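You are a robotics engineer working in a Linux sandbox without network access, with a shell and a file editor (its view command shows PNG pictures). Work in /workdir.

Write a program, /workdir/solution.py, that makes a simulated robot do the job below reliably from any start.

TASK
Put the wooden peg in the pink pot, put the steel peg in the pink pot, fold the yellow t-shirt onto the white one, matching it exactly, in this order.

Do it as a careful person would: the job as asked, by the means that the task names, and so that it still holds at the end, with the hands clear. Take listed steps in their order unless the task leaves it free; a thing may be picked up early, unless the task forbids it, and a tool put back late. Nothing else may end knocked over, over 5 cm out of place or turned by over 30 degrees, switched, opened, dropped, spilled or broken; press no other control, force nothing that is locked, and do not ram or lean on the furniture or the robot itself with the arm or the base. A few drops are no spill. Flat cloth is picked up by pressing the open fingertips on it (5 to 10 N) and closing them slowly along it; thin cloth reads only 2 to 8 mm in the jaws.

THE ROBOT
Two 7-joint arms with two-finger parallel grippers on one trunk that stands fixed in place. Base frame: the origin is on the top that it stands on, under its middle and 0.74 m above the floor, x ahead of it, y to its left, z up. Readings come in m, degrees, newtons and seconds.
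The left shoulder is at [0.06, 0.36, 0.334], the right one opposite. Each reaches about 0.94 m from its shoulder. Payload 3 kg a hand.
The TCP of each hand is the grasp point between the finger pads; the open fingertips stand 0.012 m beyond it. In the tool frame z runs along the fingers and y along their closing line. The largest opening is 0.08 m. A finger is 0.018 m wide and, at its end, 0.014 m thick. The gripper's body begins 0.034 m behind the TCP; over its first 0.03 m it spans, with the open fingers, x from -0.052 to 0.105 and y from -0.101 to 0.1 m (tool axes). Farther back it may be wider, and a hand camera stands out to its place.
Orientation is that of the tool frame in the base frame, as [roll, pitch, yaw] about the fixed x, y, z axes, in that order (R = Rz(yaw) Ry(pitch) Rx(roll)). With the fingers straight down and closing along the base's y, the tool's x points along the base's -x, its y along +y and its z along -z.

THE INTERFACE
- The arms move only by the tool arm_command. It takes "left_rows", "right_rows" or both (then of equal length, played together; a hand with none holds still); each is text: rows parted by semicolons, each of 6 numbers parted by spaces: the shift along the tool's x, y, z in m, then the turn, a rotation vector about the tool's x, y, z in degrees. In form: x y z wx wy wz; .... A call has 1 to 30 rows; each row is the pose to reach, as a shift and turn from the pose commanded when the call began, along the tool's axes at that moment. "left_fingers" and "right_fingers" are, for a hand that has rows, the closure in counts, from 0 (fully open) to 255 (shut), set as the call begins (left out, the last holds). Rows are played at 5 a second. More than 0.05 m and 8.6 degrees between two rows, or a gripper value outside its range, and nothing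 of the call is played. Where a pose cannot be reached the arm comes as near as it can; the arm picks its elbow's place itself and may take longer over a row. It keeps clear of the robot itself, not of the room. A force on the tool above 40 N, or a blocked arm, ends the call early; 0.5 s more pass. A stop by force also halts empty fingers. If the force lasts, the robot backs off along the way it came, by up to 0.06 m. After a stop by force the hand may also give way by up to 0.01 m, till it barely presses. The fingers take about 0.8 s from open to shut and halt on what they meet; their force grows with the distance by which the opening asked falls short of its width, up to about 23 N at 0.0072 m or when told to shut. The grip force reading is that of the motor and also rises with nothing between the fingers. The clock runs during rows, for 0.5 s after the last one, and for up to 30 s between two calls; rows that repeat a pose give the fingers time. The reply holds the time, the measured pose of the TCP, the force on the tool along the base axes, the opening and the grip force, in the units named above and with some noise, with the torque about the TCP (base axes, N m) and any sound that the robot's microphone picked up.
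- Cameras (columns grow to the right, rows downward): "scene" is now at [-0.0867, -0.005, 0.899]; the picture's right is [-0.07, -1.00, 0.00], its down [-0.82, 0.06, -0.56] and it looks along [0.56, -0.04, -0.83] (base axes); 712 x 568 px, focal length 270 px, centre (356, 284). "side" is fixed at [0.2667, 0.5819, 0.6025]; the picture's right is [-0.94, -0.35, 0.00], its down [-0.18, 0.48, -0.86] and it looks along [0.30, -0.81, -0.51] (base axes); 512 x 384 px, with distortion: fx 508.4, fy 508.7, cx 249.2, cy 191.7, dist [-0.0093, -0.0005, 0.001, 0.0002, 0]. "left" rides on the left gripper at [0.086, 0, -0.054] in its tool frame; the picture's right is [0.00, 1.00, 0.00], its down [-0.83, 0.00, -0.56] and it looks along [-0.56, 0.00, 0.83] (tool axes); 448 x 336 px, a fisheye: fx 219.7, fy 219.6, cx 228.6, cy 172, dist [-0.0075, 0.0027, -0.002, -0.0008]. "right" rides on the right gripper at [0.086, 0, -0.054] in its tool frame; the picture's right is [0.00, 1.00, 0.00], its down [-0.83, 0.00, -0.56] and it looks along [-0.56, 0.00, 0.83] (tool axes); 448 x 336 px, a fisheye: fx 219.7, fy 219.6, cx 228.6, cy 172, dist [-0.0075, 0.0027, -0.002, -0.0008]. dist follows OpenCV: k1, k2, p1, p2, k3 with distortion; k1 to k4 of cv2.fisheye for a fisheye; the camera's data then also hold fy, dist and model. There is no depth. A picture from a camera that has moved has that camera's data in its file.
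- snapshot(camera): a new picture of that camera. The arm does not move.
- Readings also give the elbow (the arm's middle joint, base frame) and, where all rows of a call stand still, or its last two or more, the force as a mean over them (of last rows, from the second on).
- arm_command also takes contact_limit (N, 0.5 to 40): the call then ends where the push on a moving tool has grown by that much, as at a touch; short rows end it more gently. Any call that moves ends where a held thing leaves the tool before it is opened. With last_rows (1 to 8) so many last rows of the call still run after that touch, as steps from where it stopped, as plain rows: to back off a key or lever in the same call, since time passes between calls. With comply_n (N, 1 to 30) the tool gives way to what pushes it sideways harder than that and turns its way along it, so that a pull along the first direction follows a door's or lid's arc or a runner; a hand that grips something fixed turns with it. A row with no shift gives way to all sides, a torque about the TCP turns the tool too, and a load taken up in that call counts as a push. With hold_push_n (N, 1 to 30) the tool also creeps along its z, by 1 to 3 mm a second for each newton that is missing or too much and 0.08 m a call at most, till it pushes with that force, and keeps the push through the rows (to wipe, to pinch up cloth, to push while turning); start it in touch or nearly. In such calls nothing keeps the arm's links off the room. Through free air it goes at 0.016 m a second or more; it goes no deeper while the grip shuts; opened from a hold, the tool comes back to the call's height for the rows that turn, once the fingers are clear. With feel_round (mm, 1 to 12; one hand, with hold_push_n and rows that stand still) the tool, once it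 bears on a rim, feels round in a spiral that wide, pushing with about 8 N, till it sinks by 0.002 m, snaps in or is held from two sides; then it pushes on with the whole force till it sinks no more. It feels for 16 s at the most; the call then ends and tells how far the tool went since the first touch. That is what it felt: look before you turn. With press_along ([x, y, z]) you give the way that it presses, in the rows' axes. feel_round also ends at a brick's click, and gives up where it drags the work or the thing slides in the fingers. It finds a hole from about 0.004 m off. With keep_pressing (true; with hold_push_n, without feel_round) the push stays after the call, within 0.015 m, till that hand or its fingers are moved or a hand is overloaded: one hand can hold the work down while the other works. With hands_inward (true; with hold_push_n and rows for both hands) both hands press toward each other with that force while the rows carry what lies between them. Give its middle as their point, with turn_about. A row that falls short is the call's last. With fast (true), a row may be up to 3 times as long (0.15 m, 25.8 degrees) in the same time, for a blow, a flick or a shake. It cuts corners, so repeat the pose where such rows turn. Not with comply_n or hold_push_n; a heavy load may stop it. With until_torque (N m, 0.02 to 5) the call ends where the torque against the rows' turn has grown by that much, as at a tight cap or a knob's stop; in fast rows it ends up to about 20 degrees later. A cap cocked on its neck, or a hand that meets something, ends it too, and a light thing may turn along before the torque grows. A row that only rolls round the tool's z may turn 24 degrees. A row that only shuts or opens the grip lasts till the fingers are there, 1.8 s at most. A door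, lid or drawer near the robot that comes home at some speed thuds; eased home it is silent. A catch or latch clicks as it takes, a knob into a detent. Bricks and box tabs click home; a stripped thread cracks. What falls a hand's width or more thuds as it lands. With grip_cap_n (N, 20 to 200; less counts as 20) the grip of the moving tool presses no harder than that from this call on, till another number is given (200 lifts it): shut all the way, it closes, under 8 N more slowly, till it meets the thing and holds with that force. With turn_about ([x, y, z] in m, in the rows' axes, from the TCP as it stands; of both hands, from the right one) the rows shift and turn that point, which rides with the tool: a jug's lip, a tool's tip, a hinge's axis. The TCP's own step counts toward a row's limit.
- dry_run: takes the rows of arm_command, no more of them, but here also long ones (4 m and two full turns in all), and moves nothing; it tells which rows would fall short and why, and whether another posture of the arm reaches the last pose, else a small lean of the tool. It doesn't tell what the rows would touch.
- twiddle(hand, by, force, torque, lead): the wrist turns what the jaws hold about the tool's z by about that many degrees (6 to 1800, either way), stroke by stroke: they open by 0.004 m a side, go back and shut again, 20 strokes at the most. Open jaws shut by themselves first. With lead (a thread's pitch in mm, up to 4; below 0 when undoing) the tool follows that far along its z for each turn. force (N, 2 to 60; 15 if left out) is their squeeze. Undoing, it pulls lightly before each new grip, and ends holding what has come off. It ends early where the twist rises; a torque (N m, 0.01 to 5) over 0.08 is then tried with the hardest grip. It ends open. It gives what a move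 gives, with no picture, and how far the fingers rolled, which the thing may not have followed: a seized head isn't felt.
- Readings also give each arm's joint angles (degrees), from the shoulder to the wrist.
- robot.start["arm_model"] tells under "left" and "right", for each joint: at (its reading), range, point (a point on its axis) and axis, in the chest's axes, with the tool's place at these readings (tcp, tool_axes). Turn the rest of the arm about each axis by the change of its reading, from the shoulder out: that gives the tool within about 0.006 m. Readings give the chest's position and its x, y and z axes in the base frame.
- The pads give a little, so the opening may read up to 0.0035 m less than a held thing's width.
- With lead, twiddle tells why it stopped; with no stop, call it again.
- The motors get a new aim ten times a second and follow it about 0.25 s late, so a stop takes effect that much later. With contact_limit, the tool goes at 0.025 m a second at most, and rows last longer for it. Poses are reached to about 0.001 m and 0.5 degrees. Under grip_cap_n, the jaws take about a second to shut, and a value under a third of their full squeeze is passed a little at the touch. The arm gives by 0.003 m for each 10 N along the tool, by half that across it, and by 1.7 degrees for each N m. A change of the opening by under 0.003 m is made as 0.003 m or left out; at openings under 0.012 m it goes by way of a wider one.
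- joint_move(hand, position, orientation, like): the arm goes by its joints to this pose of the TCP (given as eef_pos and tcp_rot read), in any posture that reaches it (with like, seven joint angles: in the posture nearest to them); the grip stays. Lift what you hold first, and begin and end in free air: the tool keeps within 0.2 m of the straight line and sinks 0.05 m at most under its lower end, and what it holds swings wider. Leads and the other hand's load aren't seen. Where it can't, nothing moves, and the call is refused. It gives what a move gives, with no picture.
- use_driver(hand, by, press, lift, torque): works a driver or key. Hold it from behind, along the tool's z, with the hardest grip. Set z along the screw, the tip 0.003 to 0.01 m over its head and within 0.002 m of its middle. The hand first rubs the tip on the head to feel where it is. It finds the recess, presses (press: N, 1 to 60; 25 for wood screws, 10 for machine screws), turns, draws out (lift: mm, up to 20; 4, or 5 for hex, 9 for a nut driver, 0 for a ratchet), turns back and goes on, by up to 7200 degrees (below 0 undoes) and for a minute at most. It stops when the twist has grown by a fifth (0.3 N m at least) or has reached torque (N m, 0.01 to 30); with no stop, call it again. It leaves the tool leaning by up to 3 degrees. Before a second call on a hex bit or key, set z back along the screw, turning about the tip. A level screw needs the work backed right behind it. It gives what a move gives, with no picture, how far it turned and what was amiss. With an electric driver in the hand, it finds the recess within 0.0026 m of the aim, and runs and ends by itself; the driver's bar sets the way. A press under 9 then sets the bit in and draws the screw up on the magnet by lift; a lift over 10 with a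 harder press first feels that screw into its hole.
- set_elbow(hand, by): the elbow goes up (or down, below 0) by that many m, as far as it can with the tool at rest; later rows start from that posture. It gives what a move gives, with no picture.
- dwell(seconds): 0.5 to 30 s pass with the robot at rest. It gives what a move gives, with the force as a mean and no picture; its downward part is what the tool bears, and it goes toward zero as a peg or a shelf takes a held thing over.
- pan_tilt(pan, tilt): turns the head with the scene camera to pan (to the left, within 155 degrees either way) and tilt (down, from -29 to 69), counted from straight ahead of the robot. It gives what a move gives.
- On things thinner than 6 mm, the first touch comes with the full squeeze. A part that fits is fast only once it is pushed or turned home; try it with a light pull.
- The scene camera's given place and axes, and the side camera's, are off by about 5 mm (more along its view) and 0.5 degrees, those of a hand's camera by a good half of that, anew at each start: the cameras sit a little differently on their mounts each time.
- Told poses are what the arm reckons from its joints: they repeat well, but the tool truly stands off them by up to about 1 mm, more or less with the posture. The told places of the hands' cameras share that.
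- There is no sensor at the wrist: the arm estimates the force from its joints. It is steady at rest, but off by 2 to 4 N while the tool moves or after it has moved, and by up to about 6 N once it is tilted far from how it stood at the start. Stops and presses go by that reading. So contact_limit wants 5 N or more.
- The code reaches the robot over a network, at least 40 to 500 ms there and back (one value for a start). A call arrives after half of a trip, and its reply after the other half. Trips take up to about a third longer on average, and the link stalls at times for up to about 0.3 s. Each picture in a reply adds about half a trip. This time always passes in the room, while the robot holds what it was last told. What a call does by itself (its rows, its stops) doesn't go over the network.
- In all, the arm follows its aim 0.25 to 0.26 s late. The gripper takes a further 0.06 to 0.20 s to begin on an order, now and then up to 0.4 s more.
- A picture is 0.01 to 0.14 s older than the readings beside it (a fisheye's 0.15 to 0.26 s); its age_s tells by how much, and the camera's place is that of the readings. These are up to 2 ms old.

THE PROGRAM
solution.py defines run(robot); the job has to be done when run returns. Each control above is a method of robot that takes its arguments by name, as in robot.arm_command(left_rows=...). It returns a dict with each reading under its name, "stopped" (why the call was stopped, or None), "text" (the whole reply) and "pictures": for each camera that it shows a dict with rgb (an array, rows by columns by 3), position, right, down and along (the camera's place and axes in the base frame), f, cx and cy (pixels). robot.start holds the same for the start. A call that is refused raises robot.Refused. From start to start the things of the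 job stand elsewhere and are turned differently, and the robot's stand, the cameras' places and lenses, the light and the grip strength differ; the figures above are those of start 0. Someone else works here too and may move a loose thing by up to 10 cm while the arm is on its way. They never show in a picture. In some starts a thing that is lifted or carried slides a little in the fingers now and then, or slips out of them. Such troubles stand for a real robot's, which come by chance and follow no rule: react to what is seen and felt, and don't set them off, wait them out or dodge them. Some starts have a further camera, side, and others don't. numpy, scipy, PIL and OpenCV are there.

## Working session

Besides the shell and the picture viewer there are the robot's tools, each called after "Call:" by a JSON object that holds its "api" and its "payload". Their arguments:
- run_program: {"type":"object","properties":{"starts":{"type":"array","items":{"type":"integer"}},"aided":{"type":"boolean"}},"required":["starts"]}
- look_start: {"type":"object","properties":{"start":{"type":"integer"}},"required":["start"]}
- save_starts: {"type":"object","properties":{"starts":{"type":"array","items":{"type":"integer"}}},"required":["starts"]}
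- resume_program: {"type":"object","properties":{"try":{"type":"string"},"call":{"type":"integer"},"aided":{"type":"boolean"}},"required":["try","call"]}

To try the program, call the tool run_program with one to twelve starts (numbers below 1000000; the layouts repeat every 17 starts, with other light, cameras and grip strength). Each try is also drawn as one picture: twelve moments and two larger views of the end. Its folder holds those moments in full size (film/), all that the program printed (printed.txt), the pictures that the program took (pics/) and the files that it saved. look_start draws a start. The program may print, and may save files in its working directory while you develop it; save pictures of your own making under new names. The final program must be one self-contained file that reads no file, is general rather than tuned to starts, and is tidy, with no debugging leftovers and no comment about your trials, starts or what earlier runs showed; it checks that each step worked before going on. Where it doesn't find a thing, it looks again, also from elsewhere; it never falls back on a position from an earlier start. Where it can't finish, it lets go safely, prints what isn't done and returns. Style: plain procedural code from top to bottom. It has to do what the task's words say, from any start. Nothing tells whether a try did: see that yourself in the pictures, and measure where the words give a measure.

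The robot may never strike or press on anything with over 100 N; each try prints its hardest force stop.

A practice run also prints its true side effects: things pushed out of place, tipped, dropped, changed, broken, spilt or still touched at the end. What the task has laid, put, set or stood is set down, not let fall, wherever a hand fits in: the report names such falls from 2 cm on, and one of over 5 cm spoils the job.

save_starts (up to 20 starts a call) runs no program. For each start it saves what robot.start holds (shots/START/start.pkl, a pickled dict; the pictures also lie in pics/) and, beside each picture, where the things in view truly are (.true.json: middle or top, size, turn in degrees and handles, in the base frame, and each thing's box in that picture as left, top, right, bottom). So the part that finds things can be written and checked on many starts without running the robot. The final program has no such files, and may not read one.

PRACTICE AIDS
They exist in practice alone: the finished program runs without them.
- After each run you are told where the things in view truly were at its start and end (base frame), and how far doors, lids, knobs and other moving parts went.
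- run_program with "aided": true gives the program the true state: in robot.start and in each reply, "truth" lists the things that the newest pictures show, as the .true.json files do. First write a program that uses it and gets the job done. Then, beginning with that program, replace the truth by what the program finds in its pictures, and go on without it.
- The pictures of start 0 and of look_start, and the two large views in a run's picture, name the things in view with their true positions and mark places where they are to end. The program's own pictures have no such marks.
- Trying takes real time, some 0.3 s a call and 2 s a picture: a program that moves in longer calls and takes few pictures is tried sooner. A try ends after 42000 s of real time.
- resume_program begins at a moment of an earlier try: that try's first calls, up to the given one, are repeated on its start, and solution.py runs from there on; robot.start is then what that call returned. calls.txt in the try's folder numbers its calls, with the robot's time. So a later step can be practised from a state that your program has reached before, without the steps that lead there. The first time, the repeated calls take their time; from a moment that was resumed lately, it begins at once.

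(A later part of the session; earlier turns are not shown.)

```bash
cd /workdir; cat dev/b_see.py; cat dev/t21.py
```

```text
# ---------------------------------------------------------------- seeing

def project(cam, points):
    """Pixels of points in the base frame."""
    x, y, z = ((np.asarray(points, float) - cam["position"]) @ np.asarray(cam[axis]) for axis in ("right", "down", "along"))
    if cam.get("model") == "fisheye":
        radius = np.hypot(x, y) + 1e-12
        angle = np.arctan2(radius, z)
        scale = np.where(angle < 1.3, angle * np.polyval([*cam["dist"][::-1], 1], angle ** 2) / radius, 1e3)
    else:
        scale = 1 / np.maximum(z, 1e-6)
    return np.stack([cam["cx"] + cam["f"] * x * scale, cam["cy"] + cam.get("fy", cam["f"]) * y * scale], -1)


def top_view(cam, z):
    """A hand's picture laid on the grid at height z, and where it shows that plane past the hand's own fingers."""
    u, v = cv2.split(project(cam, np.dstack([GRID, np.full(GRID.shape[:2], z)])).astype(np.float32))
    right, down = np.abs(u - cam["cx"]) / cam["f"], (v - cam["cy"]) / cam["f"]
    clear = (v > 1) & (np.hypot(right, down) < 0.98) & (down < np.where(right < 0.26, 0.5, 0.24))
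    return cv2.remap(cam["rgb"].astype(np.float32), u, v, cv2.INTER_LINEAR), clear


def cells(points):
    """Grid indices of points."""
    index = np.clip(np.round((points - GRID[0, 0]) / CELL).astype(int), 0, np.array(GRID.shape[:2]) - 1)
    return index[..., 0], index[..., 1]


def within(middle, radius):
    return distance(GRID, middle) < radius


def hull_mask(points):
    mask = np.zeros(GRID.shape[:2], np.uint8)
    cv2.fillConvexPoly(mask, cv2.convexHull(np.stack(cells(points)[::-1], -1).astype(np.int32)), 1)
    return mask > 0


def morph(image, operation, radius):
    size = 2 * int(round(radius / CELL)) + 1
    kernel = cv2.getStructuringElement(cv2.MORPH_ELLIPSE, (size, size))
    return cv2.morphologyEx(image.astype(np.float32), operation, kernel).astype(image.dtype)


def blobs(mask, least):
    """The connected parts of a mask that have at least that area, largest first."""
    _, labels, stats, _ = cv2.connectedComponentsWithStats(mask.astype(np.uint8))
    return [labels == i for i in 1 + np.argsort(-stats[1:, 4]) if stats[i, 4] * CELL ** 2 >= least]


def coloured(image, *names):
    """Where an image has one of the named colours."""
    ranges = {"yellow": (28, 68, 0.46), "teal": (150, 215, 0.2), "blue": (180, 240, 0.16), "pink": (305, 355, 0.22)}
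    hue, saturation, value = cv2.split(cv2.cvtColor(image.astype(np.float32) / 255, cv2.COLOR_RGB2HSV))
    return np.any([(hue > low) & (hue < high) & (saturation > least) & (value > 0.11) for low, high, least in map(ranges.get, names)], axis=0)


def tints(view, blur):
    """Lightness, greenness and blueness as logarithms, so that the light and the colour cast only add a constant."""
    red, green, blue = cv2.split(np.log(cv2.GaussianBlur(view, (0, 0), blur) + 4))
    return (red + green + blue) / 3, green - 0.75 * red - 0.25 * blue, blue - red


def feet_mask():
    return within(SHOULDER["left"], 0.1) | within(SHOULDER["right"], 0.1) | within(MAST, 0.06)


def pile_mask(middle, angle):
    return hull_mask(placed(mirrored([PILE_SIZE / 2, -PILE_SIZE / 2]), middle, angle))


def find_shirt(cam, z=0.005):
    view, clear = top_view(cam, z)
    yellow = morph(coloured(view, "yellow") & S["near"], cv2.MORPH_OPEN, 0.002)
    for cloth in blobs(yellow, 0.008)[:1]:
        whole = ndimage.binary_fill_holes(morph(cloth, cv2.MORPH_CLOSE, 0.004))
        if (whole & clear).sum() > 0.9 * whole.sum():
            return {"mask": whole, "points": GRID[whole], "middle": GRID[whole].mean(0), "area": whole.sum() * CELL ** 2,
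                    "print": morph(whole & coloured(view, "teal"), cv2.MORPH_OPEN, 0.002).sum() * CELL ** 2}


def find_table(cams, shirt):
    """The surface that the robot stands on and that has the colour found around the shirt."""
    ring = morph(shirt["mask"], cv2.MORPH_DILATE, 0.07) & ~morph(shirt["mask"], cv2.MORPH_DILATE, 0.03)
    top = shirt["mask"].copy()
    for cam in cams:
        view, clear = top_view(cam, 0.0)
        if (ring & clear).sum() > 500:
            light, green, blue = (tint - np.median(tint[ring & clear]) for tint in tints(view, 2.5))
            top |= clear & (np.abs(green) < 0.028) & (np.abs(blue) < 0.16) & (light > -0.7)
    return hull_mask(np.vstack([GRID[blobs(morph(top, cv2.MORPH_OPEN, 0.024), 0)[0]], MAST, *SHOULDER.values()]))


def find_tubs(cam):
    """Large blue things that stand on the table."""
    view, clear = top_view(cam, 0.07)
    parts = blobs(morph(coloured(view, "blue") & clear, cv2.MORPH_OPEN, 0.02), 0.01)
    return [part for part in parts if S["table"][part].mean() > 0.2]


def find_pot(cam):
    """The middle of the pot's rim, and how much of its bottom is covered."""
    view, clear = top_view(cam, POT_TOP)
    pink = morph(coloured(view, "pink") & S["near"], cv2.MORPH_OPEN, 0.004)
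    for part in blobs(morph(pink, cv2.MORPH_CLOSE, 0.016), 0.003):
        middle, radius = cv2.minEnclosingCircle(GRID[part].astype(np.float32))
        if 0.9 < radius / POT_RADIUS < 1.4 and hull_mask(GRID[part]).sum() * CELL ** 2 > 0.75 * np.pi * POT_RADIUS ** 2:
            middle = middle + unit(heading(np.subtract(middle, cam["position"][:2]))) * max(0, radius - POT_RADIUS)
            return {"middle": middle, "covered": (within(middle, 0.04) & ~coloured(view, "pink")).sum() * CELL ** 2}


def detail(tint):
    """A tint less its background, which takes shadows away but not slim things."""
    coarse = np.clip((tint - np.median(tint)) * 70 + 128, 0, 255).astype(np.uint8)
    return (coarse - cv2.medianBlur(coarse, 25).astype(np.float32)) / 70


def find_peg(cam, kind):
    """A slim patch of sharp edges on the bare table: wooden if it is browner than the table, else steel."""
    view, clear = top_view(cam, PEG_SIZE[2] * 0.75)
    light, _, blue = tints(view, 0.8)
    if not (S["table"] & clear).any():
        return None
    dark = morph(light < np.percentile(light[S["table"] & clear], 70) - 1.15, cv2.MORPH_OPEN, 0.01)
    large = blobs(morph(coloured(view, "pink", "blue", "yellow"), cv2.MORPH_CLOSE, 0.004), 0.0025)
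    pile = morph(pile_mask(S["pile"]["middle"], S["pile"]["angle"]), cv2.MORPH_DILATE, 0.04)
    bare = morph(S["table"] & clear & ~np.any([feet_mask(), pile, dark, *large], axis=0), cv2.MORPH_ERODE, 0.008)
    window = ndimage.find_objects((S["table"] & clear).astype(int))[0]
    light, blue, bare = detail(light[window]), detail(blue[window]), bare[window]
    edges = np.minimum(np.hypot(*np.gradient(light)) + np.hypot(*np.gradient(blue)), 0.1)
    mean = lambda image, shape: cv2.filter2D(image, -1, (shape / shape.sum()).astype(np.float32))
    best = {"score": 0.018}
    for angle in np.arange(0, 180, 6.0):
        along, across = cv2.split(local(CELL * (np.moveaxis(np.indices((65, 65)), 0, -1) - 32), 0, angle))
        outside = np.maximum(np.abs(along) - PEG_SIZE[0] / 2, np.abs(across) - PEG_SIZE[1] / 2) - 0.002
        body, ring = np.clip(0.5 - outside / CELL, 0, 1), (outside > 0.002) * (outside < 0.016) * (1 + 3 * (np.abs(across) < 0.01))
        halves = [mean(edges * bare, body * (along * end > 0)) for end in (1, -1)]
        scores = 0.3 * np.maximum(*halves) + 0.7 * np.minimum(*halves) - 1.5 * mean(edges, ring)
        scores *= (mean(blue, body) < -0.06) == (kind == "wooden")
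        if scores.max() > best["score"]:
            best = {"middle": GRID[window][np.unravel_index(scores.argmax(), scores.shape)], "angle": angle, "score": scores.max()}
    return best if "middle" in best else None


def fit_pile(light, middle, angles):
    """Shifts and turns the outline of a folded shirt to where it is clearly lighter inside than outside."""
    edge = np.array(mirrored(np.linspace(PILE_OUTLINE[:-1], PILE_OUTLINE[1:], 6, endpoint=False).reshape(-1, 2)))
    middles, fits = GRID[within(middle, 0.05)], []
    for angle in angles:
        inner, outer = (light[cells(middles[:, None] + placed(edge * scale, 0, angle))] for scale in (0.96, 1.04))
        scores = np.clip(inner - outer, -0.15, 0.15).mean(1)
        fits.append({"middle": middles[scores.argmax()], "angle": wrap(angle), "score": scores.max()})
    return max(fits, key=lambda fit: fit["score"])


def find_pile(cam):
    """The white shirt, a little bluer than the table: its middle and the heading away from its collar, the rougher end."""
    view, clear = top_view(cam, PILE_TOP - 0.008)
    light, _, blue = tints(view, 1.5)
    plain = S["table"] & clear & ~feet_mask() & ~morph(coloured(view, "pink", "blue", "yellow"), cv2.MORPH_DILATE, 0.002)
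    if plain.sum() < 10000:
        return None
    blue = np.clip(blue - np.percentile(blue[plain], 35), -0.03, 0.12) * plain
    contrast = 1.5 * cv2.blur(blue, (80, 80)) - cv2.blur(blue, (170, 170)) / (cv2.blur(plain.astype(np.float32), (170, 170)) + 0.05)
    pile = fit_pile(light, GRID[np.unravel_index(np.argmax(np.where(plain, contrast, -1)), plain.shape)], np.arange(0, 180, 3.0))
    along, across = cv2.split(local(GRID, pile["middle"], pile["angle"]))
    rough = np.hypot(*np.gradient(light))
    back, front = (rough[(np.abs(along - s) < 0.03) & (np.abs(across) < 0.05)].mean() for s in (-0.065, 0.065))
    pile = fit_pile(light, pile["middle"], pile["angle"] + 180 * (front > back) + np.arange(-6, 6.1, 0.5))
    inside = pile_mask(pile["middle"], pile["angle"])
    bluer = blue[inside].mean() - np.median(blue[within(pile["middle"], 0.22) & ~inside & plain])
    say("   fit", pile, back / front, plain[inside].mean(), bluer)
    return pile if pile["score"] > 0.07 and plain[inside].mean() > 0.8 and bluer > 0.025 else None


def find_hem(shirt):
    """The end of the outline that is square and as wide as the body: its corners and the heading into the shirt."""
    ends = []
    for angle in np.arange(0, 360, 2.0):
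        points = local(shirt["points"][::3], 0, angle)
        start = np.percentile(points[:, 0], 0.5)
        end = points[points[:, 0] < start + 0.14]
        low, high = np.percentile(end[:, 1], [0.5, 99.5])
        fill = 3 * len(end) * CELL ** 2 / (0.142 * (high - low + 0.004))
        ends.append((fill - 2 * max(0, abs(high - low - SHIRT_WIDTH) - 0.015), angle, start))
    score, angle, _ = max(ends)
    for _ in range(2):
        points = local(shirt["points"], 0, angle)
        corners = placed([points[np.argsort(points[:, 0] - 0.8 * side * points[:, 1])[:6]].mean(0) + [-0.003, side * 0.003] for side in (1, -1)], 0, angle)
        angle += np.clip(wrap(heading(corners[0] - corners[1]) - 90 - angle), -12, 12)
    return {"score": score, "angle": wrap(angle), "corners": corners}


def body_frame(shirt, hem):
    """The middle of the hem, the heading from there to the collar, and the shirt's length."""
    origin, angle = hem["corners"].mean(0), hem["angle"]
    for weight in (0, 4):
        points = local(shirt["points"], origin, angle)
        centre = points[np.abs(points[:, 1]) < max(0.085, np.abs(points[:, 1]).min() + 0.01)]
        length = np.percentile(centre[:, 0], 99.9)
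        neck = (length, np.percentile(centre[centre[:, 0] > length - 0.022, 1], [2, 98]).mean())
        slope, offset = np.polyfit(*np.transpose([(s, span(points, 1, s).mean()) for s in np.arange(0.04, 0.23, 0.02)] + [neck] * weight), 1)
        origin, angle = placed([0, offset], origin, angle), angle + np.degrees(np.arctan(slope))
    return origin, angle, length


def hem_hollow(points):
    """How far the hem falls back behind the line through its corners; the points are in the shirt's frame."""
    reach = lambda t, half: np.sum((np.abs(points[:, 1] - t) < half) & (points[:, 0] < 0.03)) * CELL ** 2 / (2 * half)
    places = np.linspace(*span(points, 1, 0.02) + [0.014, -0.014], 8)
    line = np.linspace(reach(places[0], 0.008), reach(places[-1], 0.008), 8)
    return max(level - reach(t, 0.02) for level, t in zip(line[1:-1], places[1:-1]))


def flaws(shirt, origin, angle, length):
    """The areas by which the body, shoulders and sleeves differ clearly from those of a flat shirt, and how far the hem is rolled under."""
    half = np.array(SHIRT_OUTLINE) * [np.clip(length / SHIRT_LENGTH, 0.95, 1.03), 1]
    flat = np.zeros(GRID.shape[:2], np.uint8)
    cv2.fillPoly(flat, [np.stack(cells(placed(np.vstack([half, half[::-1] * [1, -1]]), origin, angle))[::-1], -1).astype(np.int32)], 1)
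    wrong = morph(flat > 0, cv2.MORPH_ERODE, 0.008) & ~shirt["mask"] | shirt["mask"] & ~morph(flat > 0, cv2.MORPH_DILATE, 0.008)
    along, across = np.abs(local(GRID[wrong], origin, angle)).T
    areas = np.sum([along < 0.22, (along > 0.3) & (across < 0.15), (along > 0.22) & (across > 0.15)], axis=1) * CELL ** 2
    return np.append(areas, hem_hollow(local(shirt["points"], origin, angle)) - 0.003)


def search(find, hand, place, height, yaw=-90):
    """Looks for a thing from over a place and, failing that, from higher up and from around it."""
    for shift, up, turn in (((0, 0), 0, 0), ((0, 0), 0.2, 90), ((-0.05, 0.15), 0.25, 90), ((-0.05, -0.15), 0.25, 90), ((-0.15, 0), 0.3, 0)):
        thing = find(look(hand, np.add(place, shift), min(height + up, 0.6), wrap(yaw + turn, 181)))
        if thing is not None:
            return thing
        say("   not found from", shift, up, turn)


def from_above(find, hand, place):
    """A small thing as seen from straight over it, wherever it is now."""
    for _ in range(4):
        thing = search(find, hand, place, 0.26, wrap(S["aim"][hand][3], 180))
        if thing is None or distance(thing["middle"], S["last look"]["position"]) < 0.035:
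            break
        place = thing["middle"]
    return thing


def need(thing, trouble):
    """Passes a thing or a success on, or else ends the job with that trouble."""
    if not thing:
        raise RuntimeError(trouble)
    return thing


def survey():
    """Finds the shirt, the table, what stands on it and the pile."""
    S["near"] = within(np.array([0.3, 0]), 0.65)
    for x, y in ((0.43, 0.26), (0.33, 0.2), (0.5, 0.33)):
        travel({h: camera_pose(h, np.array([x, SIDE[h] * y]), 0.55, 0) for h in HANDS}, 0.08)
        cams = [snap(h) for h in HANDS]
        seen = lambda find: next((thing for thing in map(find, cams) if thing), None)
        S["shirt"] = seen(find_shirt)
        if S["shirt"]:
            S["table"] = find_table(cams, S["shirt"])
            S["pile"] = seen(find_pile)
            if S["pile"]:
                S["near"] = morph(S["table"], cv2.MORPH_DILATE, 0.03)
                S["tubs"] = seen(find_tubs) or []
                return sorted(cams, key=lambda cam: -distance(cam["position"], S["pile"]["middle"]))
    raise RuntimeError("the yellow shirt or the pile was not found")
import sys,pickle,glob,json,os; sys.path[:0]=['/workdir','/workdir/dev']
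os.chdir('/tmp')
import solution as M
from solution import *
from multiprocessing import Pool
cv2.setNumThreads(1)
M.say=lambda *a:None
old=M.find_table
def new(cams, shirt):
    ring = morph(shirt["mask"], cv2.MORPH_DILATE, 0.07) & ~morph(shirt["mask"], cv2.MORPH_DILATE, 0.03)
    top, floor = np.zeros((2, *GRID.shape[:2]), bool)
    for cam in cams:
        view, clear = top_view(cam, 0.0)
        if (ring & clear).sum() > 500:
            light, green, blue = (tint - np.median(tint[ring & clear]) for tint in tints(view, 2.5))
            top |= clear & (np.abs(green) < 0.028) & (np.abs(blue) < 0.16) & (light > -0.7)
            floor |= clear & (green > 0.035) & ~coloured(view, "blue", "yellow")
    top = top & ~floor | shirt["mask"]
    return hull_mask(np.vstack([GRID[blobs(morph(top, cv2.MORPH_OPEN, 0.024), 0)[0]], MAST, *SHOULDER.values()]))
def job(r):
    fs=sorted(glob.glob(f'{r}/shot*.pkl'))[:2]
    if len(fs)<2 or not fs[0].endswith('001_left.pkl') or not fs[1].endswith('002_right.pkl'): return
    cams=[pickle.load(open(f,'rb'))['cam'] for f in fs]
    if min(c['position'][2] for c in cams)<0.5: return
    S["near"] = within(np.array([0.3, 0]), 0.65)
    sh=next(filter(None,map(find_shirt,cams)),None)
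    if not sh: return
    a,b=old(cams,sh),new(cams,sh)
    k=int(r.split('start')[1])%17
    d=unit(-45 if k==15 else 0)
    far=lambda m:[round(float((GRID[m&(np.abs(GRID@unit(heading(d)+90)-t)<0.01)]@d).max()),3) for t in ((0.1,0.4,0.65) if k==15 else (-0.3,0.1,0.55))]
    v=top_view(cams[0],0)[0][...,::-1].astype(np.uint8).copy()
    for m,c in ((a,(0,0,255)),(b,(255,0,0))): cv2.drawContours(v,cv2.findContours(m.astype(np.uint8),1,1)[0],-1,c,2)
    return r.split('/')[-1],k,(a&~b).sum()*CELL**2,far(a),far(b),v[::-2,::-2].copy()
if __name__=='__main__':
    res=[x for x in Pool(4).map(job,sorted(glob.glob('/workdir/runs/0[012]*_start*'))) if x]
    print(len(res))
    res.sort(key=lambda x:-x[2])
    for x in res[:10]: print(x[:5])
    for j in (3,4):
        for k in range(17):
            f=np.array([x[j] for x in res if x[1]==k]); print('old' if j==3 else 'new',k,len(f),np.median(f,0).round(3),(f.max(0)-np.median(f,0)).round(3),(f.min(0)-np.median(f,0)).round(3))
    ims=[x[5] for x in res[:12]]
    cv2.imwrite('/workdir/v/m.png',np.vstack([np.hstack(ims[i:i+4]) for i in range(0,12,4)]))
```

```bash
cd /workdir; cat dev/c_plan.py; cat dev/d_pegs.py
```

```text
# ---------------------------------------------------------------- choosing places

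def room_around(masks):
    """For each cell, the distance to the nearest of the masks; below zero inside them."""
    taken = np.any(masks, axis=0)
    return (ndimage.distance_transform_edt(~taken) - ndimage.distance_transform_edt(taken)) * CELL


def map_room(*more):
    """Where hands can go low, and where cloth can lie."""
    tall = [feet_mask(), within(S["pot"]["middle"], POT_RADIUS), *S["tubs"]]
    S["hand room"] = room_around(tall)
    S["cloth room"] = room_around([~S["table"], *tall, *more])


def reach_cost(hand, places, z=0.0):
    radius = distance(places, SHOULDER[hand])
    nearest, farthest = (0.345, 0.76) if z < 0.1 else (0.27, 0.785 - 0.25 * (z - 0.15) ** 2)
    return 0.02 * (radius - 0.55) ** 2 + 2 * np.maximum(0, nearest - radius) ** 2 + 6 * np.maximum(0, radius - farthest) ** 2


def bump_cost(places, closing, camera):
    """How far a low hand's body and camera would come too near to standing things."""
    parts = [unit(closing) * k for k in (-0.075, -0.035, 0.035, 0.075)] + [camera * 0.08]
    return sum(4 * np.maximum(0, 0.05 - S["hand room"][cells(places + part)]) ** 2 for part in parts)


def grip_cost(places, closing, z):
    """Of two hands at their places: reach, standing things, and the arms' crossing."""
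    apart = np.reshape(places["left"] - places["right"], (-1, 2))[0]
    outward = unit(closing + 90) * np.sign(unit(closing + 90) @ apart)
    cost = 0.3 * max(0, 0.3 * np.linalg.norm(apart) - apart[1]) ** 2
    for hand in HANDS:
        cost = cost + reach_cost(hand, places[hand], z) + (z < 0.1) * bump_cost(places[hand], closing, SIDE[hand] * outward)
    return cost


def place_cost(origins, angle, outline, grips):
    """Of cloth and of the grips on it. Its outline is a list of (place along it, half width there);
    a grip is (left hand's point, right hand's, closing heading, height, whether the hands may swap)."""
    at = lambda point: origins + placed(point, 0, angle)
    cost = sum(10 * np.maximum(0, 0.015 - S["cloth room"][cells(at((s, t)))]) ** 2 for s, half in outline for t in np.linspace(-half, half, 6))
    for a, b, closing, z, either in grips:
        ways = [(a, b), (b, a)] if either else [(a, b)]
        cost = cost + np.min([grip_cost({"left": at(left), "right": at(right)}, angle + closing, z) for left, right in ways], axis=0)
    return cost


def best_place(angles, outline, grips, extra=lambda origins, angle: 0):
    """The origin and heading on the table that cost least."""
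    origins = GRID[::5, ::5][S["table"][::5, ::5]]
    costs = np.array([place_cost(origins, angle, outline, grips) + extra(origins, angle) for angle in angles])
    i, j = np.unravel_index(costs.argmin(), costs.shape)
    say("   place", origins[j].round(3), angles[i], "cost %.4f" % costs.min())
    return origins[j], float(angles[i])


def side_by_side(s, half, z):
    return (s, half), (s, -half), 0, z, False


def spreading_place(heap):
    """Where the hands end when they lay the shirt down by its sleeves, and the way they go."""
    outline = [(0.05, 0.21), (0.02, 0.23), (-0.08, 0.17), (-0.17, 0.16), (-0.26, 0.16), (-0.34, 0.14)]
    half = SLEEVE_SPAN / 2 - 0.022
    grips = [side_by_side(0, half, 0), side_by_side(-0.34, half, 0.4), side_by_side(-0.26, HEM_GRIP, 0)]
    extra = lambda origins, angle: 0.1 * distance(origins - unit(angle) * 0.12, heap) ** 2 + 6e-6 * angle ** 2
    return best_place(np.arange(-60, 61, 5), outline, grips, extra)


def turning_place():
    """Where the hem can be laid so that each hand reaches both of its corners."""
    outline = [(0, 0.16), (0.1, 0.16), (0.2, 0.16), (0.28, 0.2), (0.34, 0.18)]
    grips = [side_by_side(0, HEM_GRIP, 0), side_by_side(0, -HEM_GRIP, 0)]
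    return best_place(np.arange(70, 111, 5), outline, grips)


def folding_place():
    """Where the flat shirt can lie with all grips of its folds in reach."""
    outline = [(0, 0.156), (0.08, 0.156), (0.16, 0.156), (0.26, 0.21), (0.35, 0.225), (0.39, 0.14), (SHIRT_LENGTH, 0.05)]
    grips = [side_by_side(0, HEM_GRIP, 0), side_by_side(0.42, HEM_GRIP, 0.48), side_by_side(0, PACKET_GRIP, 0), side_by_side(0.39, PACKET_GRIP, 0)]
    grips += [((0.016, side * 0.156), (0.36, side * 0.21), 90, 0, True) for side in (1, -1)]
    return best_place(np.arange(-60, 71, 3), outline, grips)


def stacking_place(pile, side):
    """Where the pile, pushed from one side, is in the reach of both hands."""
    outline = [(s, 0.08) for s in (-0.11, 0, 0.125)]
    grips = [side_by_side(0.1, PACKET_GRIP, 0.12), side_by_side(-0.13, PACKET_GRIP, 0.3)]
    lengths = np.arange(0.05, 0.42, 0.01)
    options = []
    for turn in np.arange(-18, 19, 2):
        angle = pile["angle"] + turn
        lane = pile["middle"] + unit(angle - 90 * side) * lengths[:, None]
        cost = place_cost(lane, angle, outline, grips) + 0.1 * np.cumsum(place_cost(lane, angle, outline, [])) + 0.02 * lengths + 2e-5 * turn ** 2
        options.append((cost.min(), tuple(lane[cost.argmin()]), angle))
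    say("   stack", min(options))
    return {"middle": np.array(min(options)[1]), "angle": min(options)[2]}


def resting_place(fold, angle):
    """Where the folded shirt can wait, as straight behind its fold as may be."""
    outline = [(s, 0.105) for s in (0, 0.08, 0.16, 0.23)]
    extra = lambda origins, a: local(origins, fold, angle) ** 2 @ [0.02, 0.2] + 3e-6 * (a - angle) ** 2
    return best_place(angle + np.arange(-30, 31, 5), outline, [side_by_side(0, PACKET_GRIP, 0)], extra)


def assign(a, b, closing):
    """Which hand takes which of two points."""
    return min({"left": a, "right": b}, {"left": b, "right": a}, key=lambda places: grip_cost(places, closing, 0))


def best_hand(*places):
    return min(HANDS, key=lambda hand: sum(reach_cost(hand, place) for place in places))


# ---------------------------------------------------------------- the pegs

def has_peg(hand):
    return 0.008 < jaws(hand) < 0.026


def free_yaw(hand, place, yaws):
    """Of some yaws, the one that keeps the hand clear of standing things and turns it least."""
    cost = lambda yaw: bump_cost(place, yaw + 90, -unit(yaw)) + 1e-3 * twist_cost(hand, yaw, place) + 2e-6 * abs(yaw - S["aim"][hand][3])
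    return min((wound(hand, yaw, place) for yaw in yaws), key=cost)


def grasp_peg(hand, kind, peg):
    """Takes the peg across its middle and lifts it; near the other arm's foot the wrist leans away. Gives the grip's pose, or None."""
    map_room()
    middle, foot = peg["middle"], SHOULDER[other(hand)]
    yaw = free_yaw(hand, middle, [peg["angle"], peg["angle"] + 180])
    tilt = lean(yaw, heading(foot - middle), np.clip(390 * (0.2 - distance(foot, middle)), 0, 25))
    height = 0.0175 if tilt.any() else 0.02 if bump_cost(middle, yaw + 90, -unit(yaw)) else 0.0145
    at = lambda z: {hand: np.array([*middle, z, yaw, *tilt])}
    if tilt.any():
        travel({hand: at(0.13)[hand] + [*unit(heading(middle - foot)) * 0.12, 0, 0, 0, 0]})
    travel(at(0.09), 0.08)
    seen = find_peg(snap(hand), kind)
    say("   hover", kind, peg, seen, truth(kind))
    if seen and seen["score"] > 0.028 and distance(seen["middle"], middle) > 0.022:
        return None
    if move([at(0.042)], 0.05, 0.12) and move([at(height)], contact_limit=8):
        play(rows_in_place([hand], 5), 0)
    tell("peg shut")
    move([at(height + 0.066 + 0.0007 * abs(tilt[0]))], None if has_peg(hand) else 0.05, 0.12)
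    if tilt.any():
        move([shifted([hand], unit(heading(middle - foot)) * 0.1, 0)], speed=0.12)
    return at(height)[hand] if has_peg(hand) else None


def set_in_pot(hand, grip, below):
    """Carries the held peg over the pot and sets it down inside, across the one below. True if it got there."""
    reach_down = grip[2] + PEG_SIZE[0] / 2 * np.sin(np.radians(abs(grip[4])))
    first = grip[3] if below is None else below + 90
    S["hand room"] = room_around([feet_mask(), *S["tubs"]])
    for _ in range(4):
        middle = S["pot"]["middle"]
        yaw = free_yaw(hand, middle, first + np.arange(0, 360, 15 if bump_cost(middle, first + 90, -unit(first)) else 180))
        at = lambda z: {hand: [*middle, z, yaw, 0, 0]}
        move([at(reach_down + 0.066)], speed=0.15)
        seen = find_pot(snap(hand))
        say("   over", S["pot"], seen, truth("pink"), truth("wooden"), truth("steel"))
        if seen is None and has_peg(hand):
            move([at(0.2)])
            seen = find_pot(snap(hand))
        if seen is None or not has_peg(hand):
            return False
        if distance(seen["middle"], middle) < 0.011:
            break
        S["pot"] = seen
    rest = max(reach_down, grip[2] + (0 if below is None else PEG_SIZE[2] - 0.002)) + 0.005
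    move([at(reach_down + 0.058)], speed=0.1)
    move([at(rest)], contact_limit=6)
    tell("peg down")
    inside = has_peg(hand) and measured(hand)[2] < reach_down + 0.034
    if inside:
        play(rows_in_place([hand], 4), 0.032)
    move([at(reach_down + 0.08)], speed=0.12)
    return inside


def lay_back(hand, grip):
    """Sets a peg that did not go in down where it was taken, to take it anew."""
    move([{hand: grip + [0, 0, 0.075, 0, 0, 0]}, {hand: grip + [0, 0, 0.02, 0, 0, 0]}], speed=0.12)
    move([{hand: grip}], contact_limit=6)
    let_go([hand])


def put_peg(hand, kind, cams, below):
    """Puts a peg in the pot and sees it lie there. Gives the heading along which it lies."""
    find = lambda cam: find_peg(cam, kind)
    covered = S["pot"]["covered"]
    place = max(filter(None, map(find, cams + [S["last look"]])), key=lambda peg: peg["score"], default=S["pot"])["middle"]
    for _ in range(6):
        peg = need(from_above(find, hand, place), "the %s peg was not found" % kind)
        place, grip = peg["middle"], grasp_peg(hand, kind, peg)
        inside = grip is not None and set_in_pot(hand, grip, below)
        yaw = S["aim"][hand][3]
        if has_peg(hand):
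            lay_back(hand, grip)
        aimed_at = S["pot"]["middle"]
        S["pot"] = need(from_above(find_pot, hand, aimed_at), "the pot was not found")
        say("   in pot?", kind, inside, S["pot"], covered, truth(kind))
        if S["pot"]["covered"] > 0.0003 + (0 if inside and distance(S["pot"]["middle"], aimed_at) < 0.015 else covered):
            return yaw
    raise RuntimeError("the %s peg could not be put in the pot" % kind)


def choose_peg_hand(cams):
    """The hand that reaches the pot best, which it then looks into."""
    place = next(filter(None, map(find_pot, cams)), S["shirt"])["middle"]
    hand = best_hand(place, *(peg["middle"] for peg in (find_peg(cams[0], "wooden"),) if peg))
    S["pot"] = need(from_above(find_pot, hand, place), "the pot was not found")
    return hand
```

```bash
cd /workdir; cat dev/e_shirt.py
```

```text
# ---------------------------------------------------------------- handling cloth

def see_shirt(place, height=0.57, z=0.005):
    shirt = S["shirt"] = need(search(lambda cam: find_shirt(cam, z), "left", place, height), "the yellow shirt was not found")
    say("see: area %.4f print %.4f" % (shirt["area"], shirt["print"]), truth("yellow"))
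    tell("see")
    return shirt


def press_change(hand):
    """The change of height after which a hand presses with about 9 N. Near its shoulder the arm is stiff, so it keeps off the bare table."""
    lowest = TIP - np.interp(distance(S["aim"][hand], SHOULDER[hand]), [0.36, 0.42], [0, 0.002])
    return np.clip(max(measured(hand)[2] - 0.0035, lowest) - S["aim"][hand][2], -0.002, 0.004)


def pinch(edges, into, yaws, opening=0.038, bite=0.022, floor=0.0, least=0.001, scoop=True):
    """Presses the open fingertips on the cloth's edge and closes them along it. True if every hand has cloth."""
    hands = list(edges)
    at = lambda z: {h: [*(edges[h] + unit(into) * (bite - opening / 2)), floor + TIP + z, yaws[h], 0, 0] for h in hands}
    apart = edges[hands[0]] - edges[hands[-1]]
    wider = unit(heading(apart)) * max(0, 0.14 - np.linalg.norm(apart) / 2) * (len(hands) - 1)
    above = eased({h: pose + np.array([*wider * (1 if h == hands[0] else -1), 0, 0, 0, 0]) for h, pose in at(0.17).items()})
    if not travel(above, opening, 10 if np.linalg.norm(wider) > 0.04 else 32):
        return False
    for attempt in range(3):
        rows = rows_to([at(0.016)], 0.03) if attempt else rows_to([at(0.085), at(0.016)])
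        play(rows_to([at(0)], 0.008, rows_to([at(0.006)], 0.025, rows)), opening)
        tell("pressed")
        if any(measured(h)[2] > floor + TIP + 0.02 for h in hands):
            return False
        shift = {h: np.array([*unit(into) * (opening / 2 - 0.004) * scoop, press_change(h)]) for h in hands}
        say("   change", [shift[h][2] for h in hands])
        if not play(rows_in_place(hands, 4, shift), 0):
            play(rows_in_place(hands, 4), 0)
        tell("shut")
        hands = [h for h in hands if jaws(h) < least]
        if not hands or attempt == 2:
            break
        bite, opening = bite + 0.01, opening + 0.006
        play(rows_to([shifted(hands, (0, 0), 0.016)], 0.08, rows_in_place(hands, 3)), opening)
    return holding(edges)


def holding(hands):
    return all(0.001 <= jaws(h) < 0.025 for h in hands)


def let_go(hands, wipe=(0, 0), opening=0.04):
    """Opens the jaws, strokes the pinched edge flat and rises."""
    rows = rows_to([shifted(hands, wipe, 0.01)], 0.08, rows_in_place(hands, 4))
    rows = rows_to([eased({h: [*pose[:2], pose[2] + 0.1, pose[3], 0, 0] for h, pose in rows[-1].items()})], after=rows)
    if not play(rows, opening):
        move([shifted(hands, (0, 0), 0.1)], opening)


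def carry(legs, speed=0.22):
    """Carries cloth along. True if every hand got to the end with it."""
    move(legs, speed=speed)
    tell("carried")
    return holding(legs[-1]) and all(np.linalg.norm(measured(h)[:3] - pose[:3]) < 0.03 for h, pose in legs[-1].items())


def put_down():
    """Lowers whatever the hands still hold to the table before they open."""
    hands = [h for h in HANDS if holding([h])]
    if hands:
        low = eased({h: [*S["aim"][h][:2], 0.07, S["aim"][h][3], 0, 0] for h in hands if S["aim"][h][2] > 0.07})
        if low and all(S["table"][cells(pose[:2])] for pose in low.values()):
            move([low], speed=0.12)
    for hand in HANDS:
        if jaws(hand) < 0.03 or S["aim"][hand][2] < 0.1:
            let_go([hand], opening=0.05)


# ---------------------------------------------------------------- laying the shirt flat

def shake(toward):
    """Shakes the hanging shirt out and lets it come to rest."""
    play([shifted(HANDS, unit(toward) * 0.045 * (-1) ** k, 0) for k in range(6)] + [shifted(HANDS, (0, 0), 0)] * 4, fast=True)
    tell("shaken")
    return holding(HANDS)


def spread(points):
    """Takes the two points that are farthest apart, at the end that hung free if there is one, draws them taut in the air and lays the shirt down."""
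    if S["free end"] is not None:
        along = points @ unit(S["free end"])
        points = points[along > along.max() - 0.35 * np.ptp(along)]
    hull = cv2.convexHull(points.astype(np.float32))[:, 0].astype(float)
    gaps = distance(hull[:, None], hull[None])
    a, b = hull[list(np.unravel_index(gaps.argmax(), gaps.shape))]
    ends = assign(a, b, heading(a - b) + 90)
    across = wrap(heading(ends["left"] - ends["right"]) - 90) + 90
    end, angle = spreading_place(points.mean(0))
    at = lambda s, z, half: pair(end + unit(angle) * s, angle + 90, min(half, SLEEVE_SPAN / 2 - 0.022), z)
    half = max(gaps.max() / 2 - 0.022, PACKET_GRIP)
    if not pinch({h: (a + b) / 2 + SIDE[h] * half * unit(across) for h in HANDS}, across - 90, outward_yaws(across), 0.05, 0.025, scoop=False):
        return None
    if not carry([shifted(HANDS, (0, 0), 0.08), at(-0.28, 0.45, half)]):
        return None
    move([at(-0.28, 0.45, SLEEVE_SPAN)], speed=0.025, contact_limit=8)
    tell("taut")
    half = distance(*map(measured, HANDS)) / 2 - 0.008 * bool(S["reply"]["stopped"])
    if not (carry([at(-0.28, 0.45, half)]) and shake(angle) and carry([at(-0.34, 0.38, half), at(0, 0.035, half)])):
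        return None
    let_go(HANDS, unit(angle) * 0.02, 0.05)
    S["shirt"]["middle"], S["free end"] = end - unit(angle) * 0.12, angle + 180
    return "spread"


def print_in_sight():
    """Whether the head's camera sees the print on the shirt that hangs by its hem."""
    cam = snap("scene")
    middle = (S["aim"]["left"] + S["aim"]["right"])[:3] / 2 - [0, 0, 0.3]
    column, row = project(cam, middle).astype(int)
    count = coloured(cam["rgb"], "teal")[max(row - 14, 0):row + 14, max(column - 18, 0):column + 18].sum()
    say("   print pixels", count)
    return count > 12


def hang_out(hem, faces_right):
    """Hangs the shirt by its hem. Lays it back up for folding or, if it faces the wrong way, aside for the hands to change corners."""
    corners = dict(zip(HANDS, hem["corners"]))
    across = wrap(heading(corners["left"] - corners["right"]) - 90) + 90
    if not -25 < across < 205:
        corners, across = dict(zip(HANDS, hem["corners"][::-1])), wrap(across + 90) + 90
    half = min(HEM_GRIP, distance(*hem["corners"]) / 2) + 0.005
    origin, angle = folding_place()
    at = lambda s, z, tilt=0: pair(origin + unit(angle) * s, angle + 90, half, z, tilt)
    if not pinch({h: corners[h] - SIDE[h] * 0.014 * unit(across) for h in HANDS}, hem["angle"], outward_yaws(across), 0.035, 0.02):
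        return None
    if not (carry([shifted(HANDS, unit(hem["angle"]) * 0.08, 0.2), at(0.27, 0.5)]) and shake(angle) and carry([at(0.42, 0.48, 10)], 0.15)):
        return None
    if faces_right or faces_right is None and print_in_sight():
        outcome, legs = "flat", [at(0.42, 0.44, 10), at(0.24, 0.25), at(0.07, 0.07), at(0, 0.025)]
    else:
        start, across = origin + unit(angle) * 0.3, angle + 90
        origin, angle = turning_place()
        at = lambda s, z: pair(origin + unit(angle) * s, angle - 90 + 70 * (z - 0.024), half, z)
        halfway = pair((start + origin + unit(angle) * 0.2) / 2, (across + angle - 60) / 2, half, 0.48)
        outcome, legs = "aside", [halfway, at(0.3, 0.47), at(0.3, 0.43), at(0.11, 0.24), at(0.165, 0.185), at(0.05, 0.06), at(0, 0.024)]
    if not carry(legs):
        return None
    let_go(HANDS, unit(angle) * -0.02)
    S["shirt"]["middle"], S["free end"] = origin + unit(angle) * 0.2, angle
    return outcome


def lay_flat():
    """Works the shirt until it lies open and back up. Gives it with its frame."""
    outcome, lays = None, 0
    for _ in range(12):
        shirt = see_shirt(S["shirt"]["middle"])
        hem = find_hem(shirt)
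        origin, angle, length = body_frame(shirt, hem)
        wrong = flaws(shirt, origin, angle, length)
        say("   hem score %.3f length %.3f" % (hem["score"], length), origin.round(3), angle, wrong * 1e4, outcome)
        is_open = outcome == "flat" and hem["score"] > 0.9 and shirt["area"] > 0.12 and length > SHIRT_LENGTH - 0.035
        back_up = shirt["print"] < 0.0005
        lays += outcome == "flat"
        if is_open and back_up and np.all(wrong < FLAW_LIMITS * (1 + lays) / 2):
            return shirt, origin, angle, length
        if hem["score"] < 0.85 or shirt["area"] < 0.06 or outcome == "flat" and lays % 3 == 0:
            outcome = spread(shirt["points"])
        else:
            outcome = hang_out(hem, True if outcome == "aside" else back_up if is_open else None)
        if not outcome:
            S["free end"] = None
            put_down()
    raise RuntimeError("the shirt could not be laid flat")


# ---------------------------------------------------------------- folding

def fold_over(edges, goals, toward, end_z, **grip):
    """Pinches the edge points and turns them over onto the goal points."""
    away = {h: edges[h] - edges.get(other(h), SHOULDER[other(h)]) for h in edges}
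    cost = lambda h, yaw: 0.1 * (twist_cost(h, yaw, edges[h]) + twist_cost(h, yaw, goals[h])) + unit(yaw) @ unit(heading(away[h]))
    yaws = {h: min((wound(h, toward + turn, edges[h]) for turn in (90, -90)), key=lambda yaw: cost(h, yaw)) for h in edges}
    if not pinch(edges, toward, yaws, **grip):
        return False
    starts = {h: S["aim"][h] for h in edges}
    ends = {h: goals[h] - unit(toward) * (unit(toward) @ (starts[h][:2] - edges[h]) + 0.004) for h in edges}

    def arc(h, part):
        z = starts[h][2] + (end_z - starts[h][2]) * part + 0.375 * distance(ends[h], starts[h]) * np.sin(np.pi * part)
        return [*(starts[h][:2] + (ends[h] - starts[h][:2]) * (1 - np.cos(np.pi * part)) / 2), z, yaws[h], 0, 0]

    steps = max(8, int(max(distance(goals[h], edges[h]) for h in edges) / 0.028))
    parts = np.insert(np.linspace(0, 1, steps + 1)[1:], -1, 1 - 0.33 / steps)
    ways = [[eased({h: arc(h, part) for h in edges}, nearest) for part in parts] for nearest in (0.345, 0.3, 0.26)]
    done = carry(next(filter(in_reach, ways), ways[0]), 0.245)
    let_go(edges, unit(toward) * 0.02) if done else put_down()
    return done


def fold_sides(shirt, origin, angle, length):
    """Turns each side with its sleeve onto the back, the hem's end a little narrower. Gives the strip, or None."""
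    for side in (1, -1):
        for attempt in range(3):
            points = local(shirt["points"], origin, angle) * [1, side]
            hem = np.array([span(points, 0, min(0.13, span(points, 1, 0.025)[1] - 0.02))[0] + 0.016, span(points, 1, 0.025)[1]])
            sleeve = np.array([length - 0.065, span(points, 1, length - 0.065, 0.004)[1]])
            if attempt and points[:, 1].max() > sleeve[1] + 0.02:
                sleeve = points[np.argmax(points[:, 1] - (points[:, 0] < 0.2))]
            creases = (PILE_SIZE[1] / 2 - 0.008, PILE_SIZE[1] / 2)
            moves = [(placed(point * [1, side], origin, angle), placed([point[0], side * (2 * crease - point[1])], origin, angle), point[1] - crease)
                     for point, crease in zip((hem, sleeve), creases)]
            say("   side", side, hem, sleeve)
            hands = {h: moves[place is not moves[0][0]] for h, place in assign(moves[0][0], moves[1][0], angle + 90).items()}
            hands = {h: job for h, job in hands.items() if job[2] > 0.03}
            if not hands:
                break
            if attempt == 2:
                return None
            if not fold_over({h: job[0] for h, job in hands.items()}, {h: job[1] for h, job in hands.items()}, angle - 90 * side, 0.024):
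                put_down()
            shirt = see_shirt(origin + unit(angle) * 0.21, 0.5)
    return shirt


def fold_half(strip, origin, angle):
    """Turns the hem onto the shoulders, a little short of them. Gives the packet, or None."""
    points = local(strip["points"], origin, angle)
    low, high = (np.mean([span(points, 1, s).mean() for s in stretch]) for stretch in ((0.02, 0.04, 0.06), (0.3, 0.33, 0.36)))
    neck = span(points, 0, high, 0.07)[1]
    edges = {h: placed([span(points, 0, low + SIDE[h] * PACKET_GRIP)[0], low + SIDE[h] * PACKET_GRIP], origin, angle) for h in HANDS}
    goals = {h: placed([neck - P("short", 0.023), high + SIDE[h] * PACKET_GRIP], origin, angle) for h in HANDS}
    if not fold_over(edges, goals, angle, 0.032, opening=0.04, bite=0.024, floor=0.002):
        put_down()
    return see_packet(origin + unit(angle) * 0.32, angle)


def see_packet(place, angle, floor=0.0):
    """The folded shirt's outline and rectangle; the heading runs from its fold into it."""
    packet = see_shirt(place, 0.42, floor + 0.015)
    packet["middle"], packet["angle"], packet["size"] = box_of(packet["points"], angle, 15)
    packet["neat"] = np.abs(packet["size"] - PILE_SIZE).max() < 0.03 and packet["area"] > 0.88 * np.prod(packet["size"])
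    say("   packet", packet["middle"].round(3), packet["angle"], packet["size"].round(3), "fill %.3f" % (packet["area"] / np.prod(packet["size"])), packet["neat"])
    return packet


def fold_shirt():
    """Gives the shirt folded to the pile's size, back up."""
    for _ in range(2):
        shirt, origin, angle, length = lay_flat()
        packet = fold_sides(shirt, origin, angle, length)
        for _ in range(3 if packet else 0):
            packet = fold_half(packet, origin, angle)
            if P("redo", False) and not S.get("redone"): S["redone"] = True; break  # DEBUG
            if packet["neat"] and packet["size"][0] < PILE_SIZE[0] - 0.005:
                return packet
            if packet["size"][0] < 0.38 or packet["size"][1] > 0.22:
                break
    raise RuntimeError("the shirt did not fold neatly")


# ---------------------------------------------------------------- stacking

def take_fold(packet, floor=0.0):
    """Pinches all layers of the folded shirt near both ends of its fold."""
    middle, angle = packet["middle"], packet["angle"]
    points = local(packet["points"], middle, angle)
    across = wrap(angle, 180) + 90
    edges = [placed([span(points, 0, t)[0], t], middle, angle) for t in (PACKET_GRIP, -PACKET_GRIP)]
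    edges = dict(zip(HANDS, sorted(edges, key=lambda edge: -edge @ unit(across))))
    return pinch(edges, angle, outward_yaws(across), P("fw", 0.052), P("fbite", 0.03), floor + 0.004, least=0.0032)


def draw_back(packet):
    """Draws the folded shirt along the table to where it is out of the pile's way. Gives its middle and heading there."""
    fold = packet["middle"] - unit(packet["angle"]) * packet["size"][0] / 2
    place, angle = resting_place(fold, packet["angle"])
    if distance(place, fold) < 0.02:
        return packet["middle"], packet["angle"]
    if take_fold(packet):
        carry([shifted(HANDS, unit(packet["angle"]) * -0.02, 0.014), *(pair(place + unit(angle) * 0.012, angle + 90, PACKET_GRIP, z) for z in (0.03, 0.024))], 0.15)
    let_go(HANDS, unit(angle) * -0.02, 0.045)
    return place + unit(angle) * 0.11, angle


def push_pile(pile, goal, tilt):
    """Slides the pile with the open fingertips against the long side of its lowest shirt."""
    way = heading(goal["middle"] - pile["middle"])
    side = np.sign(np.sin(np.radians(pile["angle"] - way)))
    hand = best_hand(S["home"]["middle"])
    travel({other(hand): parked(other(hand))})

    def at(part, angle, gap, z):
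        place = placed([0, side * (PILE_SIZE[1] / 2 + gap)], pile["middle"] + (goal["middle"] - pile["middle"]) * part, angle)
        return {hand: [*place, z, wound(hand, angle + 90 * side, S["home"]["middle"]), -tilt, 0]}

    along = pile["angle"] + np.clip(wrap(way + 90 * side - pile["angle"]), -20, 20)
    z = P("push_z", 0.0165)
    travel(at(0, pile["angle"], 0.05, 0.16), 0.08)
    if move([at(0, pile["angle"], 0.042, 0.04)]) and move([at(0, pile["angle"], 0.04, z)], speed=0.06):
        move([at(0, pile["angle"], 0.013, z), at(0.2, along, 0.013, z), at(0.8, along, 0.013, z), at(1, goal["angle"], 0.013, z + 0.001)], speed=0.08)
    tell("pushed")
    back = unit(goal["angle"] + 90 * side) * 0.025
    move([shifted([hand], back, 0.006), shifted([hand], 2 * back, 0.15)])


def see_pile(place):
    pile = need(search(find_pile, "left", place, 0.42), "the pile was not found")
    say("   pile", pile, truth("folded white"), truth("folded blue"))
    return pile


def lay_on(pile, packet):
    """Hangs the pinched shirt by its fold and lays it on the pile, collar first, which turns it front up."""
    length = packet["size"][0]
    hang, touch, end = length - 0.015, P("touch", -0.132), length / 2 - 0.022
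    at = lambda s, z: pair(pile["middle"] + unit(pile["angle"]) * s, pile["angle"] + 90, PACKET_GRIP, PILE_TOP + TIP + z)
    lift = [eased(shifted(HANDS, unit(packet["angle"]) * s, z)) for s, z in ((0.03, 0.1), (0.11, 0.21), (0.13, 0.27))]
    bulge = P("bulge", 0.014)
    down = [at(touch, hang), at((touch + end) / 2 + bulge, hang / 2 + bulge), at(end - 0.015, 0.035), at(end, 0.016)]
    if carry(lift + [at(touch - 0.02, hang + 0.04)], 0.15) and carry(down, 0.12):
        let_go(HANDS, unit(pile["angle"]) * 0.02, 0.05)


def overhang(pile, side):
    """How far the shirt reaches over one long side of the pile, seen from that side, where the pile does not hide it."""
    shirt = find_shirt(look("left", placed([0, side * 0.16], pile["middle"], pile["angle"]), 0.45, -90), PILE_TOP)
    return np.percentile(side * local(shirt["points"], pile["middle"], pile["angle"])[:, 1], 99.8) - PILE_SIZE[1] / 2 if shirt else 0


def matches(packet, pile):
    """Whether the shirt lies front up and square on the pile, neither over its edges nor short of them."""
    low, high = np.percentile(local(packet["points"], pile["middle"], pile["angle"]), [0.2, 99.8], axis=0)
    over = np.concatenate([high, -low]) - np.tile(PILE_SIZE / 2, 2)
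    say("   misfit", over.round(3))
    return packet["neat"] and packet["print"] > 0.0005 and over.max() < 0.015 and over.min() > -0.025


def stack(packet):
    """Brings the pile within reach of both hands, lays the shirt on it and pushes it back. True if the shirt matches it."""
    home = pile = S["home"] = see_pile(S["pile"]["middle"])
    map_room()
    goal = stacking_place(home, SIDE[best_hand(home["middle"])])
    lane = pile_mask(home["middle"], home["angle"]) | pile_mask(goal["middle"], goal["angle"])
    map_room(morph(hull_mask(GRID[lane]), cv2.MORPH_DILATE, 0.015))
    place, angle, floor = *draw_back(packet), 0.0
    for _ in range(3):
        if distance(pile["middle"], goal["middle"]) > 0.04:
            push_pile(pile, goal, 15)
            pile = S["away"] = see_pile(goal["middle"])
    for tries_left in (3, 2, 1, 0):
        packet = see_packet(place, angle, floor)
        done = floor > 0 and matches(packet, pile)
        if done or not packet["neat"] or not tries_left:
            break
        if take_fold(packet, floor):
            lay_on(pile, packet)
            place, angle, floor = pile["middle"], pile["angle"] + 180, PILE_TOP
        put_down()
    snap("side") if "side" in S["robot"].start["pictures"] else None  # DEBUG
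    for side in (1, -1): say("   beside", side, overhang(pile, side))  # DEBUG
    return_pile(pile, packet)
    return done


def return_pile(pile, packet):
    """Pushes the pile back to where it stood. If the shirt covers it, that shows how far it went."""
    home, covered = S["home"], distance(packet["middle"], pile["middle"]) < 0.15
    for _ in range(3):
        if distance(pile["middle"], home["middle"]) < 0.025:
            break
        push_pile(pile, home, 32)
        if covered:
            before, packet = packet, see_packet(home["middle"], home["angle"] + 180, PILE_TOP)
            pile = {"middle": pile["middle"] + packet["middle"] - before["middle"], "angle": pile["angle"] + wrap(packet["angle"] - before["angle"])}
        else:
            pile = see_pile(home["middle"])
        say("   back", pile, home, truth("folded white"), truth("folded blue"))
    S["away"] = distance(pile["middle"], home["middle"]) > 0.045


# ---------------------------------------------------------------- the job

def run(robot):
    S.update(robot=robot, reply=robot.start, moving=[], away=None, table=np.ones(GRID.shape[:2], bool))
    S["aim"], S["free end"] = {hand: measured(hand) for hand in HANDS}, None
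    todo = ["put the wooden peg in the pot", "put the steel peg in the pot", "fold the yellow shirt", "match it to the white one"]
    try:
        cams = survey()
        hand, below = choose_peg_hand(cams), None
        say("survey", hand, S["pile"], S["pot"], len(S["tubs"]), truth("pink"))
        for kind in ("wooden", "steel"):
            if P("redo", False): break  # DEBUG
            below = put_peg(hand, kind, cams, below)
            todo.pop(0)
        if P("pegs_only", False): return  # DEBUG
        map_room(pile_mask(S["pile"]["middle"], S["pile"]["angle"]))
        packet = fold_shirt()
        if P("redo", False): return  # DEBUG
        todo.pop(0)
        need(stack(packet), "the shirt does not lie squarely on the pile")
        todo.pop(0)
    except (RuntimeError, robot.Refused) as trouble:
        say("TROUBLE", trouble, __import__("traceback").format_exc())
        print("Stopped:", trouble)
        put_down()
    travel({hand: parked(hand) for hand in HANDS}, 0.08)
    if S["away"]:
        todo.append("push the pile back to its place")
    print("Not done: " + "; ".join(todo) if todo else "Done.")
    tell("end")
```

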